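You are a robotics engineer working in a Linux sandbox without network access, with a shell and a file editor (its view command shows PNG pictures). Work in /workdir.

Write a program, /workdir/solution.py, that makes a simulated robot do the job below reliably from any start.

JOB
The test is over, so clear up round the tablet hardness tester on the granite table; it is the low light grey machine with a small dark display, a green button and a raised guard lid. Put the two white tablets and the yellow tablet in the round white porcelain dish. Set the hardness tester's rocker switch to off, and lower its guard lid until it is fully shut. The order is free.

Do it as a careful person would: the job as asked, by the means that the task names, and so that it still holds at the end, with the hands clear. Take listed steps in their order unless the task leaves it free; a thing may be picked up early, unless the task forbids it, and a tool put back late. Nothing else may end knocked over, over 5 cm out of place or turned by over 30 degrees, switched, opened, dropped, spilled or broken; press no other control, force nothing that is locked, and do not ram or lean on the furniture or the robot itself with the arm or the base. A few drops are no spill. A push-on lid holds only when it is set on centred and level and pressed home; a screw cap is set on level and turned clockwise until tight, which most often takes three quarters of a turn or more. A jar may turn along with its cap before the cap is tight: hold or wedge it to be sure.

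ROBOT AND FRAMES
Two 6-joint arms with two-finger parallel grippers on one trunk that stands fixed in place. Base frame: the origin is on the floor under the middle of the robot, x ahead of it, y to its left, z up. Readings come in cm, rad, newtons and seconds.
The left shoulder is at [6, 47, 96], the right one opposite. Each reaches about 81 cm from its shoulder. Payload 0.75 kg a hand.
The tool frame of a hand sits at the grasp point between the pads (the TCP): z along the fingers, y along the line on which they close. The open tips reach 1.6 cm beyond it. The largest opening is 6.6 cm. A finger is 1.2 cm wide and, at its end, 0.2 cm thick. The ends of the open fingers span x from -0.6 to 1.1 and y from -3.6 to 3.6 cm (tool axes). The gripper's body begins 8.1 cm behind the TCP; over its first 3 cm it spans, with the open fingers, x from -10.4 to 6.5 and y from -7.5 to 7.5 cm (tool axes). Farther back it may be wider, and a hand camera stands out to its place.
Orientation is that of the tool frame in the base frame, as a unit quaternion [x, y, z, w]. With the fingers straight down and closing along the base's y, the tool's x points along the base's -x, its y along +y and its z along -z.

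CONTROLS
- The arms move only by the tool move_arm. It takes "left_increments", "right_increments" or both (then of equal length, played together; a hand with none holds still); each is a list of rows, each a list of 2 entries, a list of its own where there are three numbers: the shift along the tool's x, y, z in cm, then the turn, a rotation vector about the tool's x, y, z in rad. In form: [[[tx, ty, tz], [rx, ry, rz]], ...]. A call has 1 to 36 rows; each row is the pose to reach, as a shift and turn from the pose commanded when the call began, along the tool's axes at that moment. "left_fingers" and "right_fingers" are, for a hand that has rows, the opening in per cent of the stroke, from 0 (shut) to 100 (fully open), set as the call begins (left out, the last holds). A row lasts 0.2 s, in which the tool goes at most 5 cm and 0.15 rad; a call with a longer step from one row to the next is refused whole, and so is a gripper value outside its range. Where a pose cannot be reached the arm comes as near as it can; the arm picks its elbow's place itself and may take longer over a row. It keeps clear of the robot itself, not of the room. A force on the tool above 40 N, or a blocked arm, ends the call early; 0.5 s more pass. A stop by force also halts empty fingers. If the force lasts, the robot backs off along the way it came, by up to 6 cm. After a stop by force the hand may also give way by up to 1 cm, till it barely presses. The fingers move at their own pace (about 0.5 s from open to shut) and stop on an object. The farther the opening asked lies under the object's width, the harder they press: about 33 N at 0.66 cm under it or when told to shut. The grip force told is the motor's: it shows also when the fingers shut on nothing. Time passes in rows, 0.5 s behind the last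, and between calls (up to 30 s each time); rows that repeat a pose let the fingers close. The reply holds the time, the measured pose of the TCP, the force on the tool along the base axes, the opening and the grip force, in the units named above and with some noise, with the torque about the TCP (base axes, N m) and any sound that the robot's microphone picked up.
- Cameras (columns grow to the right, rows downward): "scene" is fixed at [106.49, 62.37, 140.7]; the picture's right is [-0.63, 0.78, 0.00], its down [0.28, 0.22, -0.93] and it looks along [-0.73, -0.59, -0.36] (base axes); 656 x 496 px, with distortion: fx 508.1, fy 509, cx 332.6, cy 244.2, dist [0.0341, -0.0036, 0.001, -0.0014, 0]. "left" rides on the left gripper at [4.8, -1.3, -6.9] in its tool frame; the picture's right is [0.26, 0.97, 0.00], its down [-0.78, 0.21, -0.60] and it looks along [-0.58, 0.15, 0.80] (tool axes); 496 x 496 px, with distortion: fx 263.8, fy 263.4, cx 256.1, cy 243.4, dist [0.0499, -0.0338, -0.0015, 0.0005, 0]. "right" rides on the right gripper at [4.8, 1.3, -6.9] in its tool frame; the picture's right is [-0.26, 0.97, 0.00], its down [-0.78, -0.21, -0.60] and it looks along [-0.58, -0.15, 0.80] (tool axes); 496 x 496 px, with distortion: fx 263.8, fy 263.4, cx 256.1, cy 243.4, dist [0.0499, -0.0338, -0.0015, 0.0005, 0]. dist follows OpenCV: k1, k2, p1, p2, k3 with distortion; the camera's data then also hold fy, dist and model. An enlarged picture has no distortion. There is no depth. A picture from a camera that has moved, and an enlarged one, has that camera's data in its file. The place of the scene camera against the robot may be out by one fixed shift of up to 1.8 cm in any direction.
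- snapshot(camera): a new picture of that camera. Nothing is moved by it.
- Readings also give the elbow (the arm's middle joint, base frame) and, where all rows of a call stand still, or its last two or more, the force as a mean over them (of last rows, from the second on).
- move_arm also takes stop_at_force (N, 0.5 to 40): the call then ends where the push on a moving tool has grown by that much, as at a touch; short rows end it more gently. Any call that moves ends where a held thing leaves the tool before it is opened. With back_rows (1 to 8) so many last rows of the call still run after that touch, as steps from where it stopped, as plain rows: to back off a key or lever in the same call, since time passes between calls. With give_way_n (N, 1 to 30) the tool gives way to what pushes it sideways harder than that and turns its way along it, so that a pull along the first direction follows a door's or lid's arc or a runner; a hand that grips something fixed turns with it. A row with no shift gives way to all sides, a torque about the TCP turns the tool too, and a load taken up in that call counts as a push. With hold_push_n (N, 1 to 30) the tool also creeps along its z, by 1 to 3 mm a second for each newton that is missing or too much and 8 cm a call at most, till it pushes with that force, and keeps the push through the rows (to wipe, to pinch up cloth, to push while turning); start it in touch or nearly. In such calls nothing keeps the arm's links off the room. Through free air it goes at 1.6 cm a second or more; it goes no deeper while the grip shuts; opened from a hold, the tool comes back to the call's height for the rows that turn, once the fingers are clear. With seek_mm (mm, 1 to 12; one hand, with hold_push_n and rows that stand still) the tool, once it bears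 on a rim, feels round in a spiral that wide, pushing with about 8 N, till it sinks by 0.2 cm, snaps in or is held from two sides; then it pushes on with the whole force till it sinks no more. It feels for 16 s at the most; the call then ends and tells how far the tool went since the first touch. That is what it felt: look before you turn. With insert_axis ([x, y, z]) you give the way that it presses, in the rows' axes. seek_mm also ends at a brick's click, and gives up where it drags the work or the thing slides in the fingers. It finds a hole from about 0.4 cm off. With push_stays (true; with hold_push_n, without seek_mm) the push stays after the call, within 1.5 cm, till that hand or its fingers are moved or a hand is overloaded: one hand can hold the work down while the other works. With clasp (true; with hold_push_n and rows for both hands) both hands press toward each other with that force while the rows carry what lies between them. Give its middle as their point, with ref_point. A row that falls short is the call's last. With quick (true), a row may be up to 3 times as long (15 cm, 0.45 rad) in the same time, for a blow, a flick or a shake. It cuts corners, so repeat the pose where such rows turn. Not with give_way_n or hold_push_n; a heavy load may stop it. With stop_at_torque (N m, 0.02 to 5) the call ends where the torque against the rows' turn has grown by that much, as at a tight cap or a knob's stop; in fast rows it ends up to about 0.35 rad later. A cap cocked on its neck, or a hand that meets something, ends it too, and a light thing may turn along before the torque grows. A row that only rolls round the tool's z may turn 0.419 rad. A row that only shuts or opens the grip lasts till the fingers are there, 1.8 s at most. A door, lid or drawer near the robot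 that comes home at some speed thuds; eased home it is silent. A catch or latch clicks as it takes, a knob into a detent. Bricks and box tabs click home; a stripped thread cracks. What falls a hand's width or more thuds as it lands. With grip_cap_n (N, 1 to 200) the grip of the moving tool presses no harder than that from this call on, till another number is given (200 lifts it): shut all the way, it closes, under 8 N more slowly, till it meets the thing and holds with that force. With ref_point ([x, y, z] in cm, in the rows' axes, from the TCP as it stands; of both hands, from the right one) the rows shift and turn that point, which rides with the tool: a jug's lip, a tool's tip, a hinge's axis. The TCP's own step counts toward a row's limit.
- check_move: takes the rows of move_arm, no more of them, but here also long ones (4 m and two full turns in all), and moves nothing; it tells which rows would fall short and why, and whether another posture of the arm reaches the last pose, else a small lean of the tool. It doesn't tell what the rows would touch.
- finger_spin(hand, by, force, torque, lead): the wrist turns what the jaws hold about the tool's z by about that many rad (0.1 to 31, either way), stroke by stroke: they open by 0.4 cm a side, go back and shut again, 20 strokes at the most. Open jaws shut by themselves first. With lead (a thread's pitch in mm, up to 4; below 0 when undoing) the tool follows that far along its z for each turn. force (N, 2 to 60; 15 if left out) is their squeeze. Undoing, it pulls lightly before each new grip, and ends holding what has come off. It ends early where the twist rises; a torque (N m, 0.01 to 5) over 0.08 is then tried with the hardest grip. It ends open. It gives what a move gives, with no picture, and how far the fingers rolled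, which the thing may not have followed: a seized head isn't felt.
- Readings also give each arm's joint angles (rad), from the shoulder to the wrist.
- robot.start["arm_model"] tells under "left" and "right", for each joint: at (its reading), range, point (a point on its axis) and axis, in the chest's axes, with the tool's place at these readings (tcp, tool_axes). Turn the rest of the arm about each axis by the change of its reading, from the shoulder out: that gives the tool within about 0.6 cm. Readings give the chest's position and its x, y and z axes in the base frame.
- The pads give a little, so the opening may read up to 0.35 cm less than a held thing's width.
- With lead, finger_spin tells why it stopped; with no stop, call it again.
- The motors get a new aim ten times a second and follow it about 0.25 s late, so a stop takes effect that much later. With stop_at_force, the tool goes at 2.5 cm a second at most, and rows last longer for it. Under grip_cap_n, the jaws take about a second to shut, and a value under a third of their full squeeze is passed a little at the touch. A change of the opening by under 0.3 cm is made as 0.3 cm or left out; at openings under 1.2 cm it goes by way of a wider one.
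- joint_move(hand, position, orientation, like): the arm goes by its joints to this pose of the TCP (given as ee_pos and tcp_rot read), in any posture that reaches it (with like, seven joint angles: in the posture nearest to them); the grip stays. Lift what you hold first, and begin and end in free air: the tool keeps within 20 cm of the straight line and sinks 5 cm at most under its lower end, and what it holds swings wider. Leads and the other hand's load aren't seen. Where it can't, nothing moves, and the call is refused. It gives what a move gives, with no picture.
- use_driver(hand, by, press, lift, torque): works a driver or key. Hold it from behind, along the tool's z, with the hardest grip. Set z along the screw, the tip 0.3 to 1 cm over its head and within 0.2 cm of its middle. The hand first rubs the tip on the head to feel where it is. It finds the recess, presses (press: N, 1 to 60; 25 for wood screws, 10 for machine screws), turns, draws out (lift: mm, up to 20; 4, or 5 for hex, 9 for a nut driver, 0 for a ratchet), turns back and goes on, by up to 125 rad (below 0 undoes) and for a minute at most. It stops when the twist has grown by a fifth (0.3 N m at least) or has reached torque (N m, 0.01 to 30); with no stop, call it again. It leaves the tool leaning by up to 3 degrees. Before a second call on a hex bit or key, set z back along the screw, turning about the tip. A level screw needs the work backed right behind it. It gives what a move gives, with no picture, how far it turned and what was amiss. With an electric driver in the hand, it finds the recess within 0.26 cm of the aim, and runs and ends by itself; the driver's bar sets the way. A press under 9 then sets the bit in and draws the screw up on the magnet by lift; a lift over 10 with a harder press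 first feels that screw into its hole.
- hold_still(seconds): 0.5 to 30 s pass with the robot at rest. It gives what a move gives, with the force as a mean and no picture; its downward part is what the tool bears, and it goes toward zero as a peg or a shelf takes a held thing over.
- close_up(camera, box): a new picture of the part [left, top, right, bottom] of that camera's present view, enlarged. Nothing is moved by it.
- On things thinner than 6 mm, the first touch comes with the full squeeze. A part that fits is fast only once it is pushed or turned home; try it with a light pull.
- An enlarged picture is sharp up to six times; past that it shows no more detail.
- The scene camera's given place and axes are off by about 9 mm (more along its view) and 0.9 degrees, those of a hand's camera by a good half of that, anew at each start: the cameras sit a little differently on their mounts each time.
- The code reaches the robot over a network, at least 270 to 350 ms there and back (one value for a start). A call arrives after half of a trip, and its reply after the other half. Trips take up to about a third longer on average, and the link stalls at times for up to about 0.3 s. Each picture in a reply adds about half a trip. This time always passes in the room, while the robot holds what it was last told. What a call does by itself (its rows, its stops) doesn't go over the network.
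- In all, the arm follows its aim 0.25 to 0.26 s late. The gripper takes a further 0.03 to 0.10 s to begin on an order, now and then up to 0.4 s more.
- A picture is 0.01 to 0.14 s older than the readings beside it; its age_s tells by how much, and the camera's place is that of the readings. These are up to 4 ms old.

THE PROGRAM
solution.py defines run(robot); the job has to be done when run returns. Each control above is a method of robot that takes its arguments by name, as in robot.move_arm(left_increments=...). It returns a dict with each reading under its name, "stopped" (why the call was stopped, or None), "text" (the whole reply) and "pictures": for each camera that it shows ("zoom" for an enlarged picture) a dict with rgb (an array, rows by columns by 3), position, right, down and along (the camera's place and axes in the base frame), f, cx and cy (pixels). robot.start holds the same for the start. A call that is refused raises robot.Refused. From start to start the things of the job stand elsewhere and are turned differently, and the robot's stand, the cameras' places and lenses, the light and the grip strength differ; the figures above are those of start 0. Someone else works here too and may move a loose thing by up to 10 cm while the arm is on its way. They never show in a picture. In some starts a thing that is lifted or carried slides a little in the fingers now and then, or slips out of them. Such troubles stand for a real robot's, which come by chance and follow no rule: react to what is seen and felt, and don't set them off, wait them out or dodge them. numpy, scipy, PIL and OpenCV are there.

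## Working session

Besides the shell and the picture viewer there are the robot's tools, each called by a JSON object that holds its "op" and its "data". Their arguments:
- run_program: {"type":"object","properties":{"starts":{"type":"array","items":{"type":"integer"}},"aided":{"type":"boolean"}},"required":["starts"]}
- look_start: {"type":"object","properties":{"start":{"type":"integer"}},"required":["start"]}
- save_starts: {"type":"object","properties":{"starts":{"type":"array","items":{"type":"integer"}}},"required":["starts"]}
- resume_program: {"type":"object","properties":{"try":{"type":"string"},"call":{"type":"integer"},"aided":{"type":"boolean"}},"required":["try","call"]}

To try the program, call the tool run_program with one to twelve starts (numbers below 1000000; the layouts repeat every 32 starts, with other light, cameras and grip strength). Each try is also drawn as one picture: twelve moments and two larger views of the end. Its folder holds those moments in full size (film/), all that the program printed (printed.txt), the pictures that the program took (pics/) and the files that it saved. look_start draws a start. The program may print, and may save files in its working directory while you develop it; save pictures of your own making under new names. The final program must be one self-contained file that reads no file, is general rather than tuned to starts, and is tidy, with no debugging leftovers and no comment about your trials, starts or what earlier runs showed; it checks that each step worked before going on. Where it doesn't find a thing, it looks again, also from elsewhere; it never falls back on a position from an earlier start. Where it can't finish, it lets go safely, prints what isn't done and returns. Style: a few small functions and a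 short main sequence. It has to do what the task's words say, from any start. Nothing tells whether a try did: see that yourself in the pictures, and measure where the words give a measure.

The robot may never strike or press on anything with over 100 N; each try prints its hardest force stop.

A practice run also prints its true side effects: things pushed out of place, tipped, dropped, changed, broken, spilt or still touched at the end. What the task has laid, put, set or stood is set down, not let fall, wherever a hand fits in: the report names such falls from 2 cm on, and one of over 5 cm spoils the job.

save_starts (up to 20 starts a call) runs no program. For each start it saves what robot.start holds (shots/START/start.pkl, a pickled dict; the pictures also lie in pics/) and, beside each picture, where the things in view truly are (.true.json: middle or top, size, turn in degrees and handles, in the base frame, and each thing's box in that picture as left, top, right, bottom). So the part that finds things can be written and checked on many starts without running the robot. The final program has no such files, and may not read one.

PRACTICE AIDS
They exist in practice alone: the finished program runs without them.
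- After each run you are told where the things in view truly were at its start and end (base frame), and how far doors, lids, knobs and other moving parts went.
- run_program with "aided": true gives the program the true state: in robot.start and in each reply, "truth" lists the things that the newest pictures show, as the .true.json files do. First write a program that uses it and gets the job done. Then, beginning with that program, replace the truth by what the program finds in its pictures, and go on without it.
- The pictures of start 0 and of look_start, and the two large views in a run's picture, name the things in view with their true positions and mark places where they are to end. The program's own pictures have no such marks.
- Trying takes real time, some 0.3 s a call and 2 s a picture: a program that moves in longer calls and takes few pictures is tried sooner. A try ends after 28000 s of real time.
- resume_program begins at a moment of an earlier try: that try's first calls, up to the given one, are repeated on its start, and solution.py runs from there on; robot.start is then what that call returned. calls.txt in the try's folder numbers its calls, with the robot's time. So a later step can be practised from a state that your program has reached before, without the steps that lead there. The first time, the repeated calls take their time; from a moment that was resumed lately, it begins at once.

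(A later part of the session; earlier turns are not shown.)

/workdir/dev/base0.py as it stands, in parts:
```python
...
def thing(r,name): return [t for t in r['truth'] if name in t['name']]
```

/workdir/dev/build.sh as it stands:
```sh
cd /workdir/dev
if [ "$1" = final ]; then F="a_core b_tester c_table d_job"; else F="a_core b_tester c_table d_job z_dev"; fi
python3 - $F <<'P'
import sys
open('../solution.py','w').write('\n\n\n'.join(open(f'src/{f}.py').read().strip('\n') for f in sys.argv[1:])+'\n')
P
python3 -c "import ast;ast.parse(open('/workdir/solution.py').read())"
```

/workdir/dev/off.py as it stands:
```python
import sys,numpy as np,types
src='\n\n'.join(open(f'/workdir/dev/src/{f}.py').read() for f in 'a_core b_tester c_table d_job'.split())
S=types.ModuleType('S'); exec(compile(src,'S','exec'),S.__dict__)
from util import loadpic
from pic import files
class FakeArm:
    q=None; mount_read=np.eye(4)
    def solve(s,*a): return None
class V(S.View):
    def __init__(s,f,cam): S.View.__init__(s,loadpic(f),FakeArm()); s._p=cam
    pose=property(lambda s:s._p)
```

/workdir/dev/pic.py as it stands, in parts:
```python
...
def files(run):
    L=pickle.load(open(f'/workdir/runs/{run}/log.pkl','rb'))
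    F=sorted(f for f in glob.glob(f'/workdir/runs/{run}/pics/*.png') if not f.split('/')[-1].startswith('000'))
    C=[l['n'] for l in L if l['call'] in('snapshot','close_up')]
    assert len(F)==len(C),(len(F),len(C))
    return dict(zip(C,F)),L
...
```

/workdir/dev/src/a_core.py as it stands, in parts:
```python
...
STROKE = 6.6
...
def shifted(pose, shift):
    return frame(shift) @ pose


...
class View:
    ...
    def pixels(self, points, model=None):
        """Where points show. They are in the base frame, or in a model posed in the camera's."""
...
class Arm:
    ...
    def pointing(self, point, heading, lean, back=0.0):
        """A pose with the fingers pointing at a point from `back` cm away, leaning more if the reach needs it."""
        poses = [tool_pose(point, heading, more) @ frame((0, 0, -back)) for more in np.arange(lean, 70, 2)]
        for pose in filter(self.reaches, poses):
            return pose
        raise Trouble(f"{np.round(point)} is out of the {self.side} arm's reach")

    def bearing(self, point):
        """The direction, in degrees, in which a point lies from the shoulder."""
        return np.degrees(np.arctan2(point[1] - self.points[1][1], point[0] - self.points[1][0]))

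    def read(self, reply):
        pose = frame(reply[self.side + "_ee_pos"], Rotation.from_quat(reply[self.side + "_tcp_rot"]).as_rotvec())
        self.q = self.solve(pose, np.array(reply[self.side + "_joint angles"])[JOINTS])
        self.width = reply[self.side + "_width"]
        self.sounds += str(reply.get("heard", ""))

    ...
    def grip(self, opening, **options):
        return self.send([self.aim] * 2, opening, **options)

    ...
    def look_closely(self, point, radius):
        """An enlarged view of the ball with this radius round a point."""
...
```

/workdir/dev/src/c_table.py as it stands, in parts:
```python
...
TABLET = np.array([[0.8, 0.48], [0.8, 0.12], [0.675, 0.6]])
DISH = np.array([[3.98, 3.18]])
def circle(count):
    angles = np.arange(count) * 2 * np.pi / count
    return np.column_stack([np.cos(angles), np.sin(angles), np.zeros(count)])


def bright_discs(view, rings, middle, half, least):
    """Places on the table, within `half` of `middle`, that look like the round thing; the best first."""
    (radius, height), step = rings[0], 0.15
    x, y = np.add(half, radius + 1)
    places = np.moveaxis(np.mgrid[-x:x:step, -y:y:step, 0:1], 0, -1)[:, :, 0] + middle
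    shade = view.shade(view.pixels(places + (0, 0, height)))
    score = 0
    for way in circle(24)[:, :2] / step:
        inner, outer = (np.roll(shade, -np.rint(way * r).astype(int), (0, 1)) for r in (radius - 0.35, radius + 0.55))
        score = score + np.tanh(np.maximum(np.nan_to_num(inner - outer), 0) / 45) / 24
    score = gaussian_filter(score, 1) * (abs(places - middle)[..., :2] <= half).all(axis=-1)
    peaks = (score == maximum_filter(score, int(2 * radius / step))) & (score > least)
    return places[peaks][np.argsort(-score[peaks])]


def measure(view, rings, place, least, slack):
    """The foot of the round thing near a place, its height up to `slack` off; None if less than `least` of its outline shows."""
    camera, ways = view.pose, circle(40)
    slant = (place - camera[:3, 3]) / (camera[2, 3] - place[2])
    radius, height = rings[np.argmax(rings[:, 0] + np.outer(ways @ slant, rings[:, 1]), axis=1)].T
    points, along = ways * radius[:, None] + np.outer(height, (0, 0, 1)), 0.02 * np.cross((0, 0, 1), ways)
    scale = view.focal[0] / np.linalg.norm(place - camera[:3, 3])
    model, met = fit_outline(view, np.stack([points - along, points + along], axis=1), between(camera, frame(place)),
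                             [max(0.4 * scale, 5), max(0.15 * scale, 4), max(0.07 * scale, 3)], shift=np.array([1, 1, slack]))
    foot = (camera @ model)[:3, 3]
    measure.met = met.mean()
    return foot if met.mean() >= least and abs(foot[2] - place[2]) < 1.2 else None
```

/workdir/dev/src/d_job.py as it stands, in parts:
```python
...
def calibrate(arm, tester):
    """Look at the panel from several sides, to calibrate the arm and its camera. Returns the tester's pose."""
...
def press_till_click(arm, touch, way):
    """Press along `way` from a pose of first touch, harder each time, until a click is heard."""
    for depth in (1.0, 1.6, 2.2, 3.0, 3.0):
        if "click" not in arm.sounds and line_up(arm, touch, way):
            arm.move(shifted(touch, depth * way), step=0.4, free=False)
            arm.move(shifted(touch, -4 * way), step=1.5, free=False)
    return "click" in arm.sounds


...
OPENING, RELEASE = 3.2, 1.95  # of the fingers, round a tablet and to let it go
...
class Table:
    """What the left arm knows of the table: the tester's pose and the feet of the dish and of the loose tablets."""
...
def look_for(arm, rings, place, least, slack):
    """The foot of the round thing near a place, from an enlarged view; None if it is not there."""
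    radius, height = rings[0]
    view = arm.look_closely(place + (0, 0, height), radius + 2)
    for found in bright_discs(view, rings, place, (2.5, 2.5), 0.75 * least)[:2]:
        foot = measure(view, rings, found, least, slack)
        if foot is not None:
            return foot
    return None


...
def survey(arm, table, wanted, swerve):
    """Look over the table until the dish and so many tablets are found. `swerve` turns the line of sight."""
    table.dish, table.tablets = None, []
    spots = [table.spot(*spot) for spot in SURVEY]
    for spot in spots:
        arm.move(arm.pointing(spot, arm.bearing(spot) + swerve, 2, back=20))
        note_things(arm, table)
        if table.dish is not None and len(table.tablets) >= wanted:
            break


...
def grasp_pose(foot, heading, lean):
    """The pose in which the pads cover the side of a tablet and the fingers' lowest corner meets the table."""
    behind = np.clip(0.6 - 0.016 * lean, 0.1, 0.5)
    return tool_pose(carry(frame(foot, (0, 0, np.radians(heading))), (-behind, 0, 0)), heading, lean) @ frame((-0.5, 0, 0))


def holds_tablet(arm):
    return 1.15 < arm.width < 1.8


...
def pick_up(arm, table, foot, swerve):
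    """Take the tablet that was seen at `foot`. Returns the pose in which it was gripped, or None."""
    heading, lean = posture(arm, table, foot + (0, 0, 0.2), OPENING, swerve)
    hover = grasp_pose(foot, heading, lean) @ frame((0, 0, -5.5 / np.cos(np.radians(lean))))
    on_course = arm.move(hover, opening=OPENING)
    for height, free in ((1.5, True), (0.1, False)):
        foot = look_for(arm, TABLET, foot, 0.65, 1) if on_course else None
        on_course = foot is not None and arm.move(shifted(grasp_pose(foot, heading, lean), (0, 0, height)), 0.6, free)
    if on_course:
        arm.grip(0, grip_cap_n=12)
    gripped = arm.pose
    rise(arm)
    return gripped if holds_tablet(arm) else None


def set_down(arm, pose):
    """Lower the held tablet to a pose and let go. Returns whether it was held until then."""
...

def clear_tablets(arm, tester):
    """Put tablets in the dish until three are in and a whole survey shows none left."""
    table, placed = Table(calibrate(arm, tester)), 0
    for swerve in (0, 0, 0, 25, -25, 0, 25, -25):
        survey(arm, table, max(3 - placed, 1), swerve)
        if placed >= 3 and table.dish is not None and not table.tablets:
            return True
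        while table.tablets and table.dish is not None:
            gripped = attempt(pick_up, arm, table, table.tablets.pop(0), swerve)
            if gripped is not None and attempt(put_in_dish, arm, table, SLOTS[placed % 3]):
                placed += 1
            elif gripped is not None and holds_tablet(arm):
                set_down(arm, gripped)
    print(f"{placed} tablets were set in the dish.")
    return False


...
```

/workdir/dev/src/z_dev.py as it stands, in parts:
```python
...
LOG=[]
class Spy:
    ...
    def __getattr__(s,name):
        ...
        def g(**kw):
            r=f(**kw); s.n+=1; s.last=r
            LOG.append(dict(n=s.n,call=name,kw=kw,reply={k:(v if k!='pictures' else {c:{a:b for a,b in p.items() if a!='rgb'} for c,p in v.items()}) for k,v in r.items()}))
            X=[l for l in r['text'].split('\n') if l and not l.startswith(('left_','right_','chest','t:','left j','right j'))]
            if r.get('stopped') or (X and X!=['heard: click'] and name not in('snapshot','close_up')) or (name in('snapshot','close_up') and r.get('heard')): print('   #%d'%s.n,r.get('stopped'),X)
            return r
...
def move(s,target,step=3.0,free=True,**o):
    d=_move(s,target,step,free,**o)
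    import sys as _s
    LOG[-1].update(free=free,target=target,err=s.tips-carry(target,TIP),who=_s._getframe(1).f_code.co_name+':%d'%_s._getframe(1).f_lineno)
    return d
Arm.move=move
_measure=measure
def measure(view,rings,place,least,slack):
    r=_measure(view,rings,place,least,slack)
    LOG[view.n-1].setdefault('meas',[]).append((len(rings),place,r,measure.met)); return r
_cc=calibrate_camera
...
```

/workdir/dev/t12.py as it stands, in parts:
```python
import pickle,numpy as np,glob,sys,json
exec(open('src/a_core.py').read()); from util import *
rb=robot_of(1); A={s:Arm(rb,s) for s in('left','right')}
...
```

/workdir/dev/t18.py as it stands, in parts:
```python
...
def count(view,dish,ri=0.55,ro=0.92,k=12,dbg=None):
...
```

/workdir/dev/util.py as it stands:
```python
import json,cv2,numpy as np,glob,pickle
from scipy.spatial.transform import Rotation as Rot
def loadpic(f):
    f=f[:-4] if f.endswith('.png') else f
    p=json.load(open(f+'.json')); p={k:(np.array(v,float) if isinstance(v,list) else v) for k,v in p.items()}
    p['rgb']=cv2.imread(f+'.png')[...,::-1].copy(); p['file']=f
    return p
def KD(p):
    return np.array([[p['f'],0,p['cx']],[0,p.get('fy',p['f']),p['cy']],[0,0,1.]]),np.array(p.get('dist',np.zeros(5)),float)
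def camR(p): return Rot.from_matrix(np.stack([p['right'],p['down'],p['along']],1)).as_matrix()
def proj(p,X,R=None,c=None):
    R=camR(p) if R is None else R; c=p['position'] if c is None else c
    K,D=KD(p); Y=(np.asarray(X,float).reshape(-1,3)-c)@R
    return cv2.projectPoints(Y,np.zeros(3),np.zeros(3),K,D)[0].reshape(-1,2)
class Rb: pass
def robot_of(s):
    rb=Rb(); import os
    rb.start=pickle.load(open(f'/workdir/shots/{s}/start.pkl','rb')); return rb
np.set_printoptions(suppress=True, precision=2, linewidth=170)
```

```bash
cd /workdir/dev; python3 - <<'E'
import json,glob,collections,numpy as np
C=collections.Counter(); P={'tablet':[], 'dish':[]}
for d in glob.glob('/workdir/shots/*'):
    T={}
    for f in glob.glob(d+'/pics/*.true.json'):
        for t in json.load(open(f))['things']: T[(t['name'],tuple(t['centre']))]=t
    sw=[t for t in T.values() if 'switch' in t['name']]
    for t in T.values():
        if 'now' in t: C[t['name'],t['now']]+=1
        elif sw:
            for k in P:
                if t['name'].endswith(k): P[k].append(np.array(t['centre'][:2])-sw[0]['centre'][:2]+(0.13,-10))
print(C)
for k,v in P.items(): v=np.array(v); print(k,len(v),v.min(0),v.max(0))
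E
cp -r src src_v1
python3 - <<'E'
import re
def sub(f,a,b):
    s=open('/workdir/dev/src/'+f).read(); assert s.count(a)==1,(f,a); open('/workdir/dev/src/'+f,'w').write(s.replace(a,b))
sub('a_core.py','np.arange(lean, 70, 2)','np.arange(lean, 82, 2)')
sub('c_table.py','''def bright_discs(view, rings, middle, half, least):
    """Places on the table, within `half` of `middle`, that look like the round thing; the best first."""
    (radius, height), step = rings[0], 0.15
    x, y = np.add(half, radius + 1)
    places = np.moveaxis(np.mgrid[-x:x:step, -y:y:step, 0:1], 0, -1)[:, :, 0] + middle
    shade = view.shade(view.pixels(places + (0, 0, height)))
    score = 0
    for way in circle(24)[:, :2] / step:
        inner, outer = (np.roll(shade, -np.rint(way * r).astype(int), (0, 1)) for r in (radius - 0.35, radius + 0.55))
        score = score + np.tanh(np.maximum(np.nan_to_num(inner - outer), 0) / 45) / 24
    score = gaussian_filter(score, 1) * (abs(places - middle)[..., :2] <= half).all(axis=-1)
    peaks = (score == maximum_filter(score, int(2 * radius / step))) & (score > least)
    return places[peaks][np.argsort(-score[peaks])]
''','''def bright_spots(view, middle, half, radii, contrast, step, least):
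    """Places within `half` of `middle`, and level with it, that are brighter at the first radius than at one
    of the others in at least the share `least` of all directions; the best first."""
    x, y = np.add(half, radii[-1] + 0.5)
    places = np.moveaxis(np.mgrid[-x:x:step, -y:y:step, 0:1], 0, -1)[:, :, 0] + middle
    shade, score = view.shade(view.pixels(places)), 0
    for way in circle(24)[:, :2] / step:
        inner, *outer = (np.roll(shade, -np.rint(way * r).astype(int), (0, 1)) for r in radii)
        score = score + np.tanh(np.maximum(np.nan_to_num(inner - np.min(outer, axis=0)), 0) / contrast) / 24
    score = gaussian_filter(score, 1) * (abs(places - middle)[..., :2] <= half).all(axis=-1)
    peaks = (score == maximum_filter(score, int((radii[0] + radii[1]) / step))) & (score > least)
    return places[peaks][np.argsort(-score[peaks])]


def bright_discs(view, rings, middle, half, least):
    """Places on the dark table that look like the foot of the round thing."""
    radius, up = rings[0, 0], np.array([0, 0, rings[0, 1]])
    return list(bright_spots(view, middle + up, half, (radius - 0.35, radius + 0.55), 45, 0.15, least) - up)


def tablets_in(view, dish):
    """How many tablets show in the dish, each ringed by its shadow. In red light the yellow one is bright too."""
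    view.grey = gaussian_filter(view.rgb[..., 0], 0.7)
    return len(bright_spots(view, dish + (0, 0, 0.9), (2, 2), (0.55, 0.76, 0.84, 0.92, 1.0), 12, 0.06, 0.92))
''')
sub('c_table.py','    measure.met = met.mean()\n','')
sub('d_job.py','for found in bright_discs(view, rings, place, (2.5, 2.5), 0.75 * least)[:2]:','for found in bright_discs(view, rings, place, (2.5, 2.5), 0.75 * least)[:2] + [place]:')
sub('d_job.py','for depth in (1.0, 1.6, 2.2, 3.0, 3.0):','for depth in (0.7, 1.3, 2.0, 3.0, 3.0):')
sub('d_job.py','''2, back=20))
        note_things''','''2, back=20), opening=None if holds_tablet(arm) else STROKE)
        note_things''')
sub('d_job.py','''def clear_tablets(arm, tester):
    """Put tablets in the dish until three are in and a whole survey shows none left."""
    table, placed = Table(calibrate(arm, tester)), 0
    for swerve in (0, 0, 0, 25, -25, 0, 25, -25):
        survey(arm, table, max(3 - placed, 1), swerve)
        if placed >= 3 and table.dish is not None and not table.tablets:
            return True
        while''','''def count_in_dish(arm, table):
    """Look into the dish from above and count the tablets there."""
    if table.dish is None:
        return 0
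    arm.move(arm.pointing(table.dish, arm.bearing(table.dish), 2, back=13), opening=STROKE)
    dish = look_for(arm, DISH, table.dish, 0.6, 0.1)
    return 0 if dish is None else tablets_in(arm.look_closely(dish, 5), dish)


def clear_tablets(arm, tester):
    """Put tablets in the dish until two of three signs agree: three set in, three seen in it, none seen outside."""
    table, placed = Table(calibrate(arm, tester)), 0
    for swerve in (0, 15, -15, 0, 30, -30, 8, -8):
        survey(arm, table, max(3 - placed, 1), swerve)
        none_outside = not table.tablets
        while''')
sub('d_job.py','''                set_down(arm, gripped)
    print''','''                set_down(arm, gripped)
        if (placed >= 3) + (count_in_dish(arm, table) >= 3) + none_outside >= 2:
            return True
    print''')
sub('z_dev.py',"'left j','right j'))]","'left j','right j','stops so far','stopped in'))]")
sub('z_dev.py','''_measure=measure
''','''_fo=fit_outline
def fit_outline(*a,**k):
    r=_fo(*a,**k); fit_outline.met=r[1].mean(); return r
_ti=tablets_in
def tablets_in(v,d):
    r=_ti(v,d); LOG[-1].update(count=r)
    if r!=3: print('count',r)
    return r
_measure=measure
''')
sub('z_dev.py','r,measure.met)','r,fit_outline.met)')
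E
cat > t20.py <<'E'
from off import *
for run,ns in (('013_start45',(62,97,108)),('013_start50',(66,77,89)),('013_start43',(69,))):
    M,L=files(run)
    for n in ns:
        prev=[x for l in L[:n-1] for k,p,x,m in l.get('meas',[]) if x is not None][-1]
        v=V(M[n],L[n-1]['cam']); c=S.bright_discs(v,S.TABLET,prev,(2.5,2.5),0.49)[:2]
        print(run,n,prev,[S.measure(v,S.TABLET,p,0.65,1) for p in c+[prev]])
E
python3 t20.py
```

```text
Counter({('hardness tester power switch', 7.0): 52, ('hardness tester guard lid', 59.7): 52, ('hardness tester test button', -0.0): 4, ('hardness tester jaw', 0.0): 3})
tablet 156 [-2.47 23.8 ] [21.13 56.6 ]
dish 52 [-0.27 18.5 ] [18.53 36.3 ]
013_start45 62 [61.83 27.82 86.61] [None, array([61.93, 27.85, 86.56])]
013_start45 97 [61.84 27.8  86.63] [None, array([61.84, 27.87, 86.66])]
013_start45 108 [61.82 27.82 86.66] [None, array([61.81, 27.83, 86.67]), array([61.81, 27.83, 86.68])]
013_start50 66 [65.58 42.   87.15] [array([65.63, 42.  , 87.16]), array([65.64, 42.  , 87.15])]
013_start50 77 [65.59 42.02 87.13] [None, None]
013_start50 89 [65.6  42.02 87.12] [None, None]
013_start43 69 [61.47 43.86 86.97] [None, array([61.52, 43.83, 86.98]), array([61.52, 43.83, 86.98])]
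```

```bash
cd /workdir/dev; python3 - <<'E'
def sub(f,a,b):
    s=open('/workdir/dev/src/'+f).read(); assert s.count(a)==1,(f,a); open('/workdir/dev/src/'+f,'w').write(s.replace(a,b))
sub('d_job.py','''    on_course = arm.move(hover, opening=OPENING)
    for height, free in ((1.5, True), (0.1, False)):
        foot = look_for(arm, TABLET, foot, 0.65, 1) if on_course else None
        on_course = foot is not None and arm.move(shifted(grasp_pose(foot, heading, lean), (0, 0, height)), 0.6, free)
    if on_course:
        arm.grip(0, grip_cap_n=12)
''','''    foot = look_for(arm, TABLET, foot, 0.65, 1) if arm.move(hover, opening=OPENING) else None
    if foot is not None and arm.move(shifted(grasp_pose(foot, heading, lean), (0, 0, 1.5)), step=0.6):
        closer = look_for(arm, TABLET, foot, 0.65, 1)  # glare on the granite may spoil this view
        grasp = grasp_pose(foot if closer is None else closer, heading, lean)
        if arm.move(shifted(grasp, (0, 0, 0.1)), step=0.6, free=False):
            arm.grip(0, grip_cap_n=12)
''')
E
sh build.sh
```

```text
(no output)
```

{"op": "run_program", "data": {"starts": [54,55,56,57,58,59,60,61,62,63,76,82]}}

```text
start 54: the program ran to its end; ended at 176 s after 97 calls; force stops 0; side effects: none; picture: runs/015_start54/film.png
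truly, at the start (base frame, cm): tablet middle [48.8, 36.2, 87.3], turned -103.0 degrees; evaporating dish middle [54.4, 17.6, 88.6], turned -88.0 degrees; tablet middle [63.3, 28.0, 87.3], turned 95.0 degrees; tablet middle [45.3, 26.4, 87.3], turned -32.0 degrees; hardness tester power switch middle [47.6, -15.0, 93.0], turned to 7.0 degrees (shut -7.0, open 7.0); hardness tester guard lid middle [59.4, -3.9, 107.1], turned to 59.7 degrees (shut 0.0, open 100.0)
truly, at the end (base frame, cm): tablet middle [55.2, 17.4, 87.7], turned -124.0 degrees; evaporating dish middle [54.3, 17.8, 88.6], turned -91.0 degrees; tablet middle [53.1, 17.8, 87.7], turned 64.0 degrees; tablet middle [54.3, 18.9, 87.7], turned -36.0 degrees; hardness tester power switch middle [47.6, -15.0, 93.0], turned to -7.0 degrees (shut -7.0, open 7.0); hardness tester guard lid middle [55.4, -3.9, 99.8], turned to -0.0 degrees (shut 0.0, open 100.0)
truly, parts that move: hardness tester power switch turns from -7 (shut) to 7 (open) degrees: 7 at the start, -7 to 7 on the way, -7 at the end; hardness tester guard lid turns from 0 (shut) to 100 (open) degrees: 59.7 at the start, -0 to 59.7 on the way, -0 at the end; hardness tester jaw slides from 0 (shut) to 40 (open) mm: 0 at the start, 0 to 0 on the way, 0 at the end; hardness tester test button slides from 0 (shut) to 2 (open) mm: -0 at the start, -0 to -0 on the way, -0 at the end; sieve shaker power switch turns from -7 (shut) to 7 (open) degrees: -7 at the start, -7 to -7 on the way, -7 at the end; centrifuge speed knob turns from 0 (shut) to 210 (open) degrees: 0 at the start, 0 to 0 on the way, 0 at the end; sieve shaker timer knob turns from 0 (shut) to 240 (open) degrees: 0 at the start, 0 to 0 on the way, 0 at the end; sieve shaker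 amplitude knob turns from 0 (shut) to 180 (open) degrees: 0 at the start, 0 to 0 on the way, 0 at the end
Done.

start 55: the program ran to its end; ended at 216 s after 123 calls; force stops 0; side effects: none; picture: runs/015_start55/film.png
truly, at the start (base frame, cm): tablet middle [60.7, 36.2, 87.3], turned -33.0 degrees; evaporating dish middle [62.3, 19.8, 88.6], turned 54.0 degrees; tablet middle [63.4, 31.0, 87.3], turned 154.0 degrees; tablet middle [54.3, 25.5, 87.3], turned -154.0 degrees; hardness tester power switch middle [47.6, -15.0, 93.0], turned to 7.0 degrees (shut -7.0, open 7.0); hardness tester guard lid middle [59.4, -3.9, 107.1], turned to 59.7 degrees (shut 0.0, open 100.0)
truly, at the end (base frame, cm): tablet middle [63.1, 19.5, 87.7], turned -51.0 degrees; evaporating dish middle [62.3, 20.2, 88.6], turned 57.0 degrees; tablet middle [61.3, 19.8, 88.1], turned 143.0 degrees; tablet middle [62.1, 20.8, 87.7], turned -156.0 degrees; hardness tester power switch middle [47.6, -15.0, 93.0], turned to -7.0 degrees (shut -7.0, open 7.0); hardness tester guard lid middle [55.4, -3.9, 99.8], turned to -0.0 degrees (shut 0.0, open 100.0)
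truly, parts that move: hardness tester power switch turns from -7 (shut) to 7 (open) degrees: 7 at the start, -7 to 7 on the way, -7 at the end; hardness tester guard lid turns from 0 (shut) to 100 (open) degrees: 59.7 at the start, -0 to 59.7 on the way, -0 at the end; hardness tester jaw slides from 0 (shut) to 40 (open) mm: 0 at the start, 0 to 0 on the way, 0 at the end; hardness tester test button slides from 0 (shut) to 2 (open) mm: -0 at the start, -0 to -0 on the way, -0 at the end; centrifuge speed knob turns from 0 (shut) to 210 (open) degrees: 0 at the start, 0 to 0 on the way, 0 at the end; sieve shaker power switch turns from -7 (shut) to 7 (open) degrees: -7 at the start, -7 to -7 on the way, -7 at the end; sieve shaker amplitude knob turns from 0 (shut) to 180 (open) degrees: 0 at the start, 0 to 0 on the way, 0 at the end; sieve shaker timer knob turns from 0 (shut) to 240 (open) degrees: 0 at the start, 0 to 0 on the way, 0 at the end
count 2
count 2
Done.

start 56: the program ran to its end; ended at 166 s after 90 calls; force stops 0; side effects: none; picture: runs/015_start56/film.png
truly, at the start (base frame, cm): tablet middle [50.1, 43.0, 87.3], turned -134.0 degrees; evaporating dish middle [58.4, 18.8, 88.6], turned 62.0 degrees; tablet middle [53.8, 30.1, 87.3], turned 12.0 degrees; tablet middle [47.2, 46.7, 87.3], turned -61.0 degrees; hardness tester power switch middle [47.6, -15.0, 93.0], turned to 7.0 degrees (shut -7.0, open 7.0); hardness tester guard lid middle [59.4, -3.9, 107.1], turned to 59.7 degrees (shut 0.0, open 100.0)
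truly, at the end (base frame, cm): tablet middle [58.3, 20.3, 87.7], turned -160.0 degrees; evaporating dish middle [58.3, 19.4, 88.6], turned 58.0 degrees; tablet middle [59.1, 18.8, 87.7], turned -4.0 degrees; tablet middle [57.3, 19.1, 87.7], turned -90.0 degrees; hardness tester power switch middle [47.6, -15.0, 93.0], turned to -7.0 degrees (shut -7.0, open 7.0); hardness tester guard lid middle [55.4, -3.9, 99.8], turned to -0.0 degrees (shut 0.0, open 100.0)
truly, parts that move: hardness tester power switch turns from -7 (shut) to 7 (open) degrees: 7 at the start, -7 to 7 on the way, -7 at the end; hardness tester guard lid turns from 0 (shut) to 100 (open) degrees: 59.7 at the start, -0 to 59.7 on the way, -0 at the end; hardness tester jaw slides from 0 (shut) to 40 (open) mm: 0 at the start, 0 to 0 on the way, 0 at the end; hardness tester test button slides from 0 (shut) to 2 (open) mm: -0 at the start, -0 to -0 on the way, -0 at the end; sieve shaker power switch turns from -7 (shut) to 7 (open) degrees: -7 at the start, -7 to -7 on the way, -7 at the end; blue pedestal top drawer slides from 0 (shut) to 400 (open) mm: 0 at the start, 0 to 0 on the way, 0 at the end; centrifuge speed knob turns from 0 (shut) to 210 (open) degrees: 0 at the start, 0 to 0 on the way, 0 at the end; sieve shaker timer knob turns from 0 (shut) to 240 (open) degrees: 0 at the start, 0 to 0 on the way, 0 at the end
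Done.

start 57: the program ran to its end; ended at 178 s after 95 calls; force stops 0; side effects: none; picture: runs/015_start57/film.png
truly, at the start (base frame, cm): tablet middle [52.6, 36.3, 87.3], turned 109.0 degrees; evaporating dish middle [51.5, 18.5, 88.6], turned 68.0 degrees; tablet middle [45.3, 40.6, 87.3], turned -103.0 degrees; tablet middle [49.9, 50.8, 87.3], turned -156.0 degrees; hardness tester power switch middle [47.6, -15.0, 93.0], turned to 7.0 degrees (shut -7.0, open 7.0); hardness tester guard lid middle [59.4, -3.9, 107.1], turned to 59.7 degrees (shut 0.0, open 100.0)
truly, at the end (base frame, cm): tablet middle [51.9, 18.3, 87.7], turned 82.0 degrees; evaporating dish middle [51.2, 18.8, 88.6], turned 62.0 degrees; tablet middle [51.0, 19.7, 87.7], turned -131.0 degrees; tablet middle [50.2, 18.5, 88.0], turned 161.0 degrees; hardness tester power switch middle [47.6, -15.0, 93.0], turned to -7.0 degrees (shut -7.0, open 7.0); hardness tester guard lid middle [55.4, -3.9, 99.8], turned to -0.0 degrees (shut 0.0, open 100.0)
truly, parts that move: hardness tester power switch turns from -7 (shut) to 7 (open) degrees: 7 at the start, -7 to 7 on the way, -7 at the end; hardness tester guard lid turns from 0 (shut) to 100 (open) degrees: 59.7 at the start, -0 to 59.7 on the way, -0 at the end; hardness tester jaw slides from 0 (shut) to 40 (open) mm: 0 at the start, 0 to 0 on the way, 0 at the end; hardness tester test button slides from 0 (shut) to 2 (open) mm: -0 at the start, -0 to -0 on the way, -0 at the end; centrifuge speed knob turns from 0 (shut) to 210 (open) degrees: 0 at the start, 0 to 0 on the way, 0 at the end; sieve shaker power switch turns from -7 (shut) to 7 (open) degrees: -7 at the start, -7 to -7 on the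 way, -7 at the end; blue pedestal top drawer slides from 0 (shut) to 400 (open) mm: 0 at the start, 0 to 0 on the way, 0 at the end; blue pedestal second drawer slides from 0 (shut) to 400 (open) mm: 0 at the start, 0 to 0 on the way, 0 at the end
Done.

start 58: the program ran to its end; ended at 165 s after 89 calls; force stops 0; side effects: none; picture: runs/015_start58/film.png
truly, at the start (base frame, cm): tablet middle [58.1, 36.1, 87.3], turned 126.0 degrees; evaporating dish middle [56.0, 24.2, 88.6], turned 86.0 degrees; tablet middle [53.7, 38.3, 87.3], turned -10.0 degrees; tablet middle [57.4, 39.7, 87.3], turned 143.0 degrees; hardness tester power switch middle [47.6, -15.0, 93.0], turned to 7.0 degrees (shut -7.0, open 7.0); hardness tester guard lid middle [59.4, -3.9, 107.1], turned to 59.7 degrees (shut 0.0, open 100.0)
truly, at the end (base frame, cm): tablet middle [57.0, 23.9, 87.7], turned 108.0 degrees; evaporating dish middle [56.2, 24.2, 88.6], turned 84.0 degrees; tablet middle [56.3, 25.4, 87.7], turned -11.0 degrees; tablet middle [55.3, 23.7, 87.7], turned 128.0 degrees; hardness tester power switch middle [47.6, -15.0, 93.0], turned to -7.0 degrees (shut -7.0, open 7.0); hardness tester guard lid middle [55.4, -3.9, 99.8], turned to -0.0 degrees (shut 0.0, open 100.0)
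truly, parts that move: hardness tester power switch turns from -7 (shut) to 7 (open) degrees: 7 at the start, -7 to 7 on the way, -7 at the end; hardness tester guard lid turns from 0 (shut) to 100 (open) degrees: 59.7 at the start, -0 to 59.7 on the way, -0 at the end; hardness tester test button slides from 0 (shut) to 2 (open) mm: -0 at the start, -0 to -0 on the way, -0 at the end; hardness tester jaw slides from 0 (shut) to 40 (open) mm: 0 at the start, 0 to 0 on the way, 0 at the end; tapped density tester ten taps button slides from 0 (shut) to 2 (open) mm: -0 at the start, -0 to -0 on the way, -0 at the end; sieve shaker power switch turns from -7 (shut) to 7 (open) degrees: -7 at the start, -7 to -7 on the way, -7 at the end; sieve shaker timer knob turns from 0 (shut) to 240 (open) degrees: 0 at the start, 0 to 0 on the way, 0 at the end
Done.

start 59: the program ran to its end; ended at 185 s after 103 calls; force stops 0; side effects: none; picture: runs/015_start59/film.png
truly, at the start (base frame, cm): tablet middle [46.9, 28.0, 87.3], turned 43.0 degrees; evaporating dish middle [50.5, 20.2, 88.6], turned -150.0 degrees; tablet middle [61.7, 22.6, 87.3], turned -27.0 degrees; tablet middle [48.0, 48.2, 87.3], turned 155.0 degrees; hardness tester power switch middle [47.6, -15.0, 93.0], turned to 7.0 degrees (shut -7.0, open 7.0); hardness tester guard lid middle [59.4, -3.9, 107.1], turned to 59.7 degrees (shut 0.0, open 100.0)
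truly, at the end (base frame, cm): tablet middle [50.6, 21.4, 87.7], turned 39.0 degrees; evaporating dish middle [50.6, 20.3, 88.6], turned -157.0 degrees; tablet middle [51.1, 19.6, 87.7], turned -60.0 degrees; tablet middle [49.5, 20.1, 87.7], turned 136.0 degrees; hardness tester power switch middle [47.6, -15.0, 93.0], turned to -7.0 degrees (shut -7.0, open 7.0); hardness tester guard lid middle [55.4, -3.9, 99.8], turned to -0.0 degrees (shut 0.0, open 100.0)
truly, parts that move: hardness tester power switch turns from -7 (shut) to 7 (open) degrees: 7 at the start, -7 to 7 on the way, -7 at the end; hardness tester guard lid turns from 0 (shut) to 100 (open) degrees: 59.7 at the start, -0 to 59.7 on the way, -0 at the end; hardness tester test button slides from 0 (shut) to 2 (open) mm: -0 at the start, -0 to -0 on the way, -0 at the end; hardness tester jaw slides from 0 (shut) to 40 (open) mm: 0 at the start, 0 to 0 on the way, 0 at the end; centrifuge speed knob turns from 0 (shut) to 210 (open) degrees: 0 at the start, 0 to 0 on the way, 0 at the end; sieve shaker timer knob turns from 0 (shut) to 240 (open) degrees: 0 at the start, 0 to 0 on the way, 0 at the end; sieve shaker amplitude knob turns from 0 (shut) to 180 (open) degrees: 0 at the start, 0 to 0 on the way, 0 at the end; blue pedestal top drawer slides from 0 (shut) to 400 (open) mm: 0 at the start, 0 to 0 on the way, 0 at the end
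Done.

start 60: the program ran to its end; ended at 179 s after 95 calls; force stops 0; side effects: none; picture: runs/015_start60/film.png
truly, at the start (base frame, cm): tablet middle [46.5, 27.4, 87.3], turned 109.0 degrees; evaporating dish middle [60.1, 22.7, 88.6], turned -169.0 degrees; tablet middle [65.9, 38.3, 87.3], turned 4.0 degrees; tablet middle [61.4, 45.2, 87.3], turned -8.0 degrees; hardness tester power switch middle [47.6, -15.0, 93.0], turned to 7.0 degrees (shut -7.0, open 7.0); hardness tester guard lid middle [59.4, -3.9, 107.1], turned to 59.7 degrees (shut 0.0, open 100.0)
truly, at the end (base frame, cm): tablet middle [59.7, 23.8, 87.7], turned 129.0 degrees; evaporating dish middle [59.9, 22.7, 88.6], turned -167.0 degrees; tablet middle [60.7, 22.4, 87.7], turned -13.0 degrees; tablet middle [59.1, 22.0, 87.7], turned -36.0 degrees; hardness tester power switch middle [47.6, -15.0, 93.0], turned to -7.0 degrees (shut -7.0, open 7.0); hardness tester guard lid middle [55.4, -3.9, 99.8], turned to -0.0 degrees (shut 0.0, open 100.0)
truly, parts that move: hardness tester power switch turns from -7 (shut) to 7 (open) degrees: 7 at the start, -7 to 7 on the way, -7 at the end; hardness tester guard lid turns from 0 (shut) to 100 (open) degrees: 59.7 at the start, -0 to 59.7 on the way, -0 at the end; hardness tester test button slides from 0 (shut) to 2 (open) mm: -0 at the start, -0 to -0 on the way, -0 at the end; hardness tester jaw slides from 0 (shut) to 40 (open) mm: 0 at the start, 0 to 0 on the way, 0 at the end; centrifuge speed knob turns from 0 (shut) to 210 (open) degrees: 0 at the start, 0 to 0 on the way, 0 at the end; sieve shaker power switch turns from -7 (shut) to 7 (open) degrees: -7 at the start, -7 to -7 on the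 way, -7 at the end; sieve shaker timer knob turns from 0 (shut) to 240 (open) degrees: 0 at the start, 0 to 0 on the way, 0 at the end; sieve shaker amplitude knob turns from 0 (shut) to 180 (open) degrees: 0 at the start, 0 to 0 on the way, 0 at the end
Done.

start 61: the program ran to its end; ended at 169 s after 93 calls; force stops 0; side effects: none; picture: runs/015_start61/film.png
truly, at the start (base frame, cm): tablet middle [47.1, 31.2, 87.3], turned 150.0 degrees; evaporating dish middle [49.8, 22.2, 88.6], turned -163.0 degrees; tablet middle [61.3, 32.7, 87.3], turned 48.0 degrees; tablet middle [64.1, 36.2, 87.3], turned 10.0 degrees; hardness tester power switch middle [47.6, -15.0, 93.0], turned to 7.0 degrees (shut -7.0, open 7.0); hardness tester guard lid middle [59.4, -3.9, 107.1], turned to 59.7 degrees (shut 0.0, open 100.0)
truly, at the end (base frame, cm): tablet middle [50.3, 21.7, 87.7], turned 141.0 degrees; evaporating dish middle [49.6, 22.3, 88.6], turned -162.0 degrees; tablet middle [49.5, 23.4, 87.7], turned 17.0 degrees; tablet middle [48.6, 22.1, 87.7], turned -6.0 degrees; hardness tester power switch middle [47.6, -15.0, 93.0], turned to -7.0 degrees (shut -7.0, open 7.0); hardness tester guard lid middle [55.4, -3.9, 99.8], turned to -0.0 degrees (shut 0.0, open 100.0)
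truly, parts that move: hardness tester power switch turns from -7 (shut) to 7 (open) degrees: 7 at the start, -7 to 7 on the way, -7 at the end; hardness tester guard lid turns from 0 (shut) to 100 (open) degrees: 59.7 at the start, -0 to 59.7 on the way, -0 at the end; hardness tester jaw slides from 0 (shut) to 40 (open) mm: 0 at the start, 0 to 0 on the way, 0 at the end; hardness tester test button slides from 0 (shut) to 2 (open) mm: -0 at the start, -0 to -0 on the way, -0 at the end; sieve shaker timer knob turns from 0 (shut) to 240 (open) degrees: 0 at the start, 0 to 0 on the way, 0 at the end; sieve shaker power switch turns from -7 (shut) to 7 (open) degrees: -7 at the start, -7 to -7 on the way, -7 at the end; sieve shaker amplitude knob turns from 0 (shut) to 180 (open) degrees: 0 at the start, 0 to 0 on the way, 0 at the end
Done.

start 62: the program ran to its end; ended at 195 s after 106 calls; force stops 0; side effects: none; picture: runs/015_start62/film.png
truly, at the start (base frame, cm): tablet middle [61.8, 15.7, 87.3], turned -65.0 degrees; evaporating dish middle [55.4, 2.6, 88.6], turned -150.0 degrees; tablet middle [61.1, 21.2, 87.3], turned 103.0 degrees; tablet middle [59.3, 28.3, 87.3], turned -12.0 degrees; hardness tester power switch middle [52.6, -30.0, 93.0], turned to 7.0 degrees (shut -7.0, open 7.0); hardness tester guard lid middle [64.4, -18.9, 107.1], turned to 59.7 degrees (shut 0.0, open 100.0); hardness tester jaw middle [62.0, -21.8, 96.8], slid to 0.0 (shut 0.0, open 4.0)
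truly, at the end (base frame, cm): tablet middle [56.1, 2.8, 87.7], turned -72.0 degrees; evaporating dish middle [55.2, 3.1, 88.6], turned -144.0 degrees; tablet middle [55.4, 4.2, 87.7], turned 76.0 degrees; tablet middle [54.5, 2.8, 88.0], turned -37.0 degrees; hardness tester power switch middle [52.6, -30.0, 93.0], turned to -7.0 degrees (shut -7.0, open 7.0); hardness tester guard lid middle [60.4, -18.9, 99.8], turned to -0.0 degrees (shut 0.0, open 100.0); hardness tester jaw middle [62.0, -21.8, 96.8], slid to 0.0 (shut 0.0, open 4.0)
truly, parts that move: hardness tester power switch turns from -7 (shut) to 7 (open) degrees: 7 at the start, -7 to 7 on the way, -7 at the end; hardness tester guard lid turns from 0 (shut) to 100 (open) degrees: 59.7 at the start, -0 to 59.7 on the way, -0 at the end; hardness tester jaw slides from 0 (shut) to 40 (open) mm: 0 at the start, 0 to 0 on the way, 0 at the end; hardness tester test button slides from 0 (shut) to 2 (open) mm: -0 at the start, -0 to -0 on the way, -0 at the end; sieve shaker timer knob turns from 0 (shut) to 240 (open) degrees: 0 at the start, 0 to 0 on the way, 0 at the end; sieve shaker power switch turns from -7 (shut) to 7 (open) degrees: -7 at the start, -7 to -7 on the way, -7 at the end; blue pedestal top drawer slides from 0 (shut) to 400 (open) mm: 0 at the start, 0 to 0 on the way, 0 at the end; centrifuge speed knob turns from 0 (shut) to 210 (open) degrees: 0 at the start, 0 to 0 on the way, 0 at the end
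count 2
count 2
Done.

start 63: the program ran to its end; ended at 163 s after 89 calls; force stops 0; side effects: none; picture: runs/015_start63/film.png
truly, at the start (base frame, cm): tablet middle [58.6, 19.1, 87.3], turned 53.0 degrees; evaporating dish middle [59.8, 10.4, 88.6], turned -107.0 degrees; tablet middle [68.3, 24.8, 87.3], turned -76.0 degrees; tablet middle [62.7, 30.3, 87.3], turned 78.0 degrees; hardness tester power switch middle [52.6, -30.0, 93.0], turned to 7.0 degrees (shut -7.0, open 7.0); hardness tester guard lid middle [64.4, -18.9, 107.1], turned to 59.7 degrees (shut 0.0, open 100.0); hardness tester test button middle [52.5, -25.5, 92.8], slid to -0.0 (shut 0.0, open 0.2); hardness tester jaw middle [62.0, -21.8, 96.8], slid to 0.0 (shut 0.0, open 4.0)
truly, at the end (base frame, cm): tablet middle [60.3, 10.2, 87.7], turned 43.0 degrees; evaporating dish middle [59.4, 10.8, 88.6], turned -108.0 degrees; tablet middle [59.4, 11.6, 87.7], turned -93.0 degrees; tablet middle [58.5, 10.2, 87.7], turned 63.0 degrees; hardness tester power switch middle [52.6, -30.0, 93.0], turned to -7.0 degrees (shut -7.0, open 7.0); hardness tester guard lid middle [60.4, -18.9, 99.8], turned to -0.0 degrees (shut 0.0, open 100.0); hardness tester test button middle [52.5, -25.5, 92.8], slid to -0.0 (shut 0.0, open 0.2); hardness tester jaw middle [62.0, -21.8, 96.8], slid to 0.0 (shut 0.0, open 4.0)
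truly, parts that move: hardness tester power switch turns from -7 (shut) to 7 (open) degrees: 7 at the start, -7 to 7 on the way, -7 at the end; hardness tester guard lid turns from 0 (shut) to 100 (open) degrees: 59.7 at the start, -0 to 59.7 on the way, -0 at the end; hardness tester test button slides from 0 (shut) to 2 (open) mm: -0 at the start, -0 to -0 on the way, -0 at the end; hardness tester jaw slides from 0 (shut) to 40 (open) mm: 0 at the start, 0 to 0 on the way, 0 at the end; centrifuge speed knob turns from 0 (shut) to 210 (open) degrees: 0 at the start, 0 to 0 on the way, 0 at the end; sieve shaker timer knob turns from 0 (shut) to 240 (open) degrees: 0 at the start, 0 to 0 on the way, 0 at the end; sieve shaker power switch turns from -7 (shut) to 7 (open) degrees: -7 at the start, -7 to -7 on the way, -7 at the end; blue pedestal top drawer slides from 0 (shut) to 400 (open) mm: 0 at the start, 0 to 0 on the way, 0 at the end
Done.

start 76: the program ran to its end; ended at 190 s after 105 calls; force stops 0; side effects: none; picture: runs/015_start76/film.png
truly, at the start (base frame, cm): tablet middle [66.5, 25.9, 87.3], turned 0.0 degrees; evaporating dish middle [59.0, 14.8, 88.6], turned 120.0 degrees; tablet middle [53.4, 38.1, 87.3], turned 79.0 degrees; tablet middle [56.5, 42.2, 87.3], turned 168.0 degrees; hardness tester power switch middle [52.6, -20.0, 93.0], turned to 7.0 degrees (shut -7.0, open 7.0); hardness tester guard lid middle [64.4, -8.9, 107.1], turned to 59.7 degrees (shut 0.0, open 100.0); hardness tester test button middle [52.5, -15.5, 92.8], slid to -0.0 (shut 0.0, open 0.2)
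truly, at the end (base frame, cm): tablet middle [58.0, 14.5, 88.0], turned -19.0 degrees; evaporating dish middle [59.0, 14.9, 88.6], turned 116.0 degrees; tablet middle [59.6, 14.0, 87.7], turned 85.0 degrees; tablet middle [59.1, 15.6, 87.7], turned 136.0 degrees; hardness tester power switch middle [52.6, -20.0, 93.0], turned to -7.0 degrees (shut -7.0, open 7.0); hardness tester guard lid middle [60.4, -8.9, 99.8], turned to -0.0 degrees (shut 0.0, open 100.0)
truly, parts that move: hardness tester power switch turns from -7 (shut) to 7 (open) degrees: 7 at the start, -7 to 7 on the way, -7 at the end; hardness tester guard lid turns from 0 (shut) to 100 (open) degrees: 59.7 at the start, -0 to 59.7 on the way, -0 at the end; hardness tester test button slides from 0 (shut) to 2 (open) mm: -0 at the start, -0 to -0 on the way, -0 at the end; hardness tester jaw slides from 0 (shut) to 40 (open) mm: 0 at the start, 0 to 0 on the way, 0 at the end; centrifuge speed knob turns from 0 (shut) to 210 (open) degrees: 0 at the start, 0 to 0 on the way, 0 at the end; sieve shaker power switch turns from -7 (shut) to 7 (open) degrees: -7 at the start, -7 to -7 on the way, -7 at the end; blue pedestal top drawer slides from 0 (shut) to 400 (open) mm: 0 at the start, 0 to 0 on the way, 0 at the end; blue pedestal second drawer slides from 0 (shut) to 400 (open) mm: 0 at the start, 0 to 0 on the way, 0 at the end
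Done.

start 82: the program ran to its end; ended at 189 s after 99 calls; force stops 0; side effects: none; picture: runs/015_start82/film.png
truly, at the start (base frame, cm): tablet middle [54.5, 39.3, 87.3], turned 16.0 degrees; evaporating dish middle [57.5, 17.4, 88.6], turned 37.0 degrees; tablet middle [59.7, 30.2, 87.3], turned 9.0 degrees; tablet middle [65.4, 42.7, 87.3], turned -23.0 degrees; hardness tester power switch middle [52.6, -20.0, 93.0], turned to 7.0 degrees (shut -7.0, open 7.0); hardness tester guard lid middle [64.4, -8.9, 107.1], turned to 59.7 degrees (shut 0.0, open 100.0)
truly, at the end (base frame, cm): tablet middle [57.4, 19.0, 87.7], turned -9.0 degrees; evaporating dish middle [57.4, 18.0, 88.6], turned 40.0 degrees; tablet middle [58.3, 17.5, 87.7], turned -2.0 degrees; tablet middle [56.4, 17.6, 87.7], turned -48.0 degrees; hardness tester power switch middle [52.6, -20.0, 93.0], turned to -7.0 degrees (shut -7.0, open 7.0); hardness tester guard lid middle [60.4, -8.9, 99.8], turned to -0.0 degrees (shut 0.0, open 100.0)
truly, parts that move: hardness tester power switch turns from -7 (shut) to 7 (open) degrees: 7 at the start, -7 to 7 on the way, -7 at the end; hardness tester guard lid turns from 0 (shut) to 100 (open) degrees: 59.7 at the start, -0 to 59.7 on the way, -0 at the end; hardness tester test button slides from 0 (shut) to 2 (open) mm: -0 at the start, -0 to -0 on the way, -0 at the end; hardness tester jaw slides from 0 (shut) to 40 (open) mm: 0 at the start, 0 to 0 on the way, 0 at the end; tapped density tester ten taps button slides from 0 (shut) to 2 (open) mm: -0 at the start, -0 to -0 on the way, -0 at the end; centrifuge speed knob turns from 0 (shut) to 210 (open) degrees: 0 at the start, 0 to 0 on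 the way, 0 at the end; blue pedestal top drawer slides from 0 (shut) to 400 (open) mm: 0 at the start, 0 to 0 on the way, 0 at the end; sieve shaker power switch turns from -7 (shut) to 7 (open) degrees: -7 at the start, -7 to -7 on the way, -7 at the end
Done.
```

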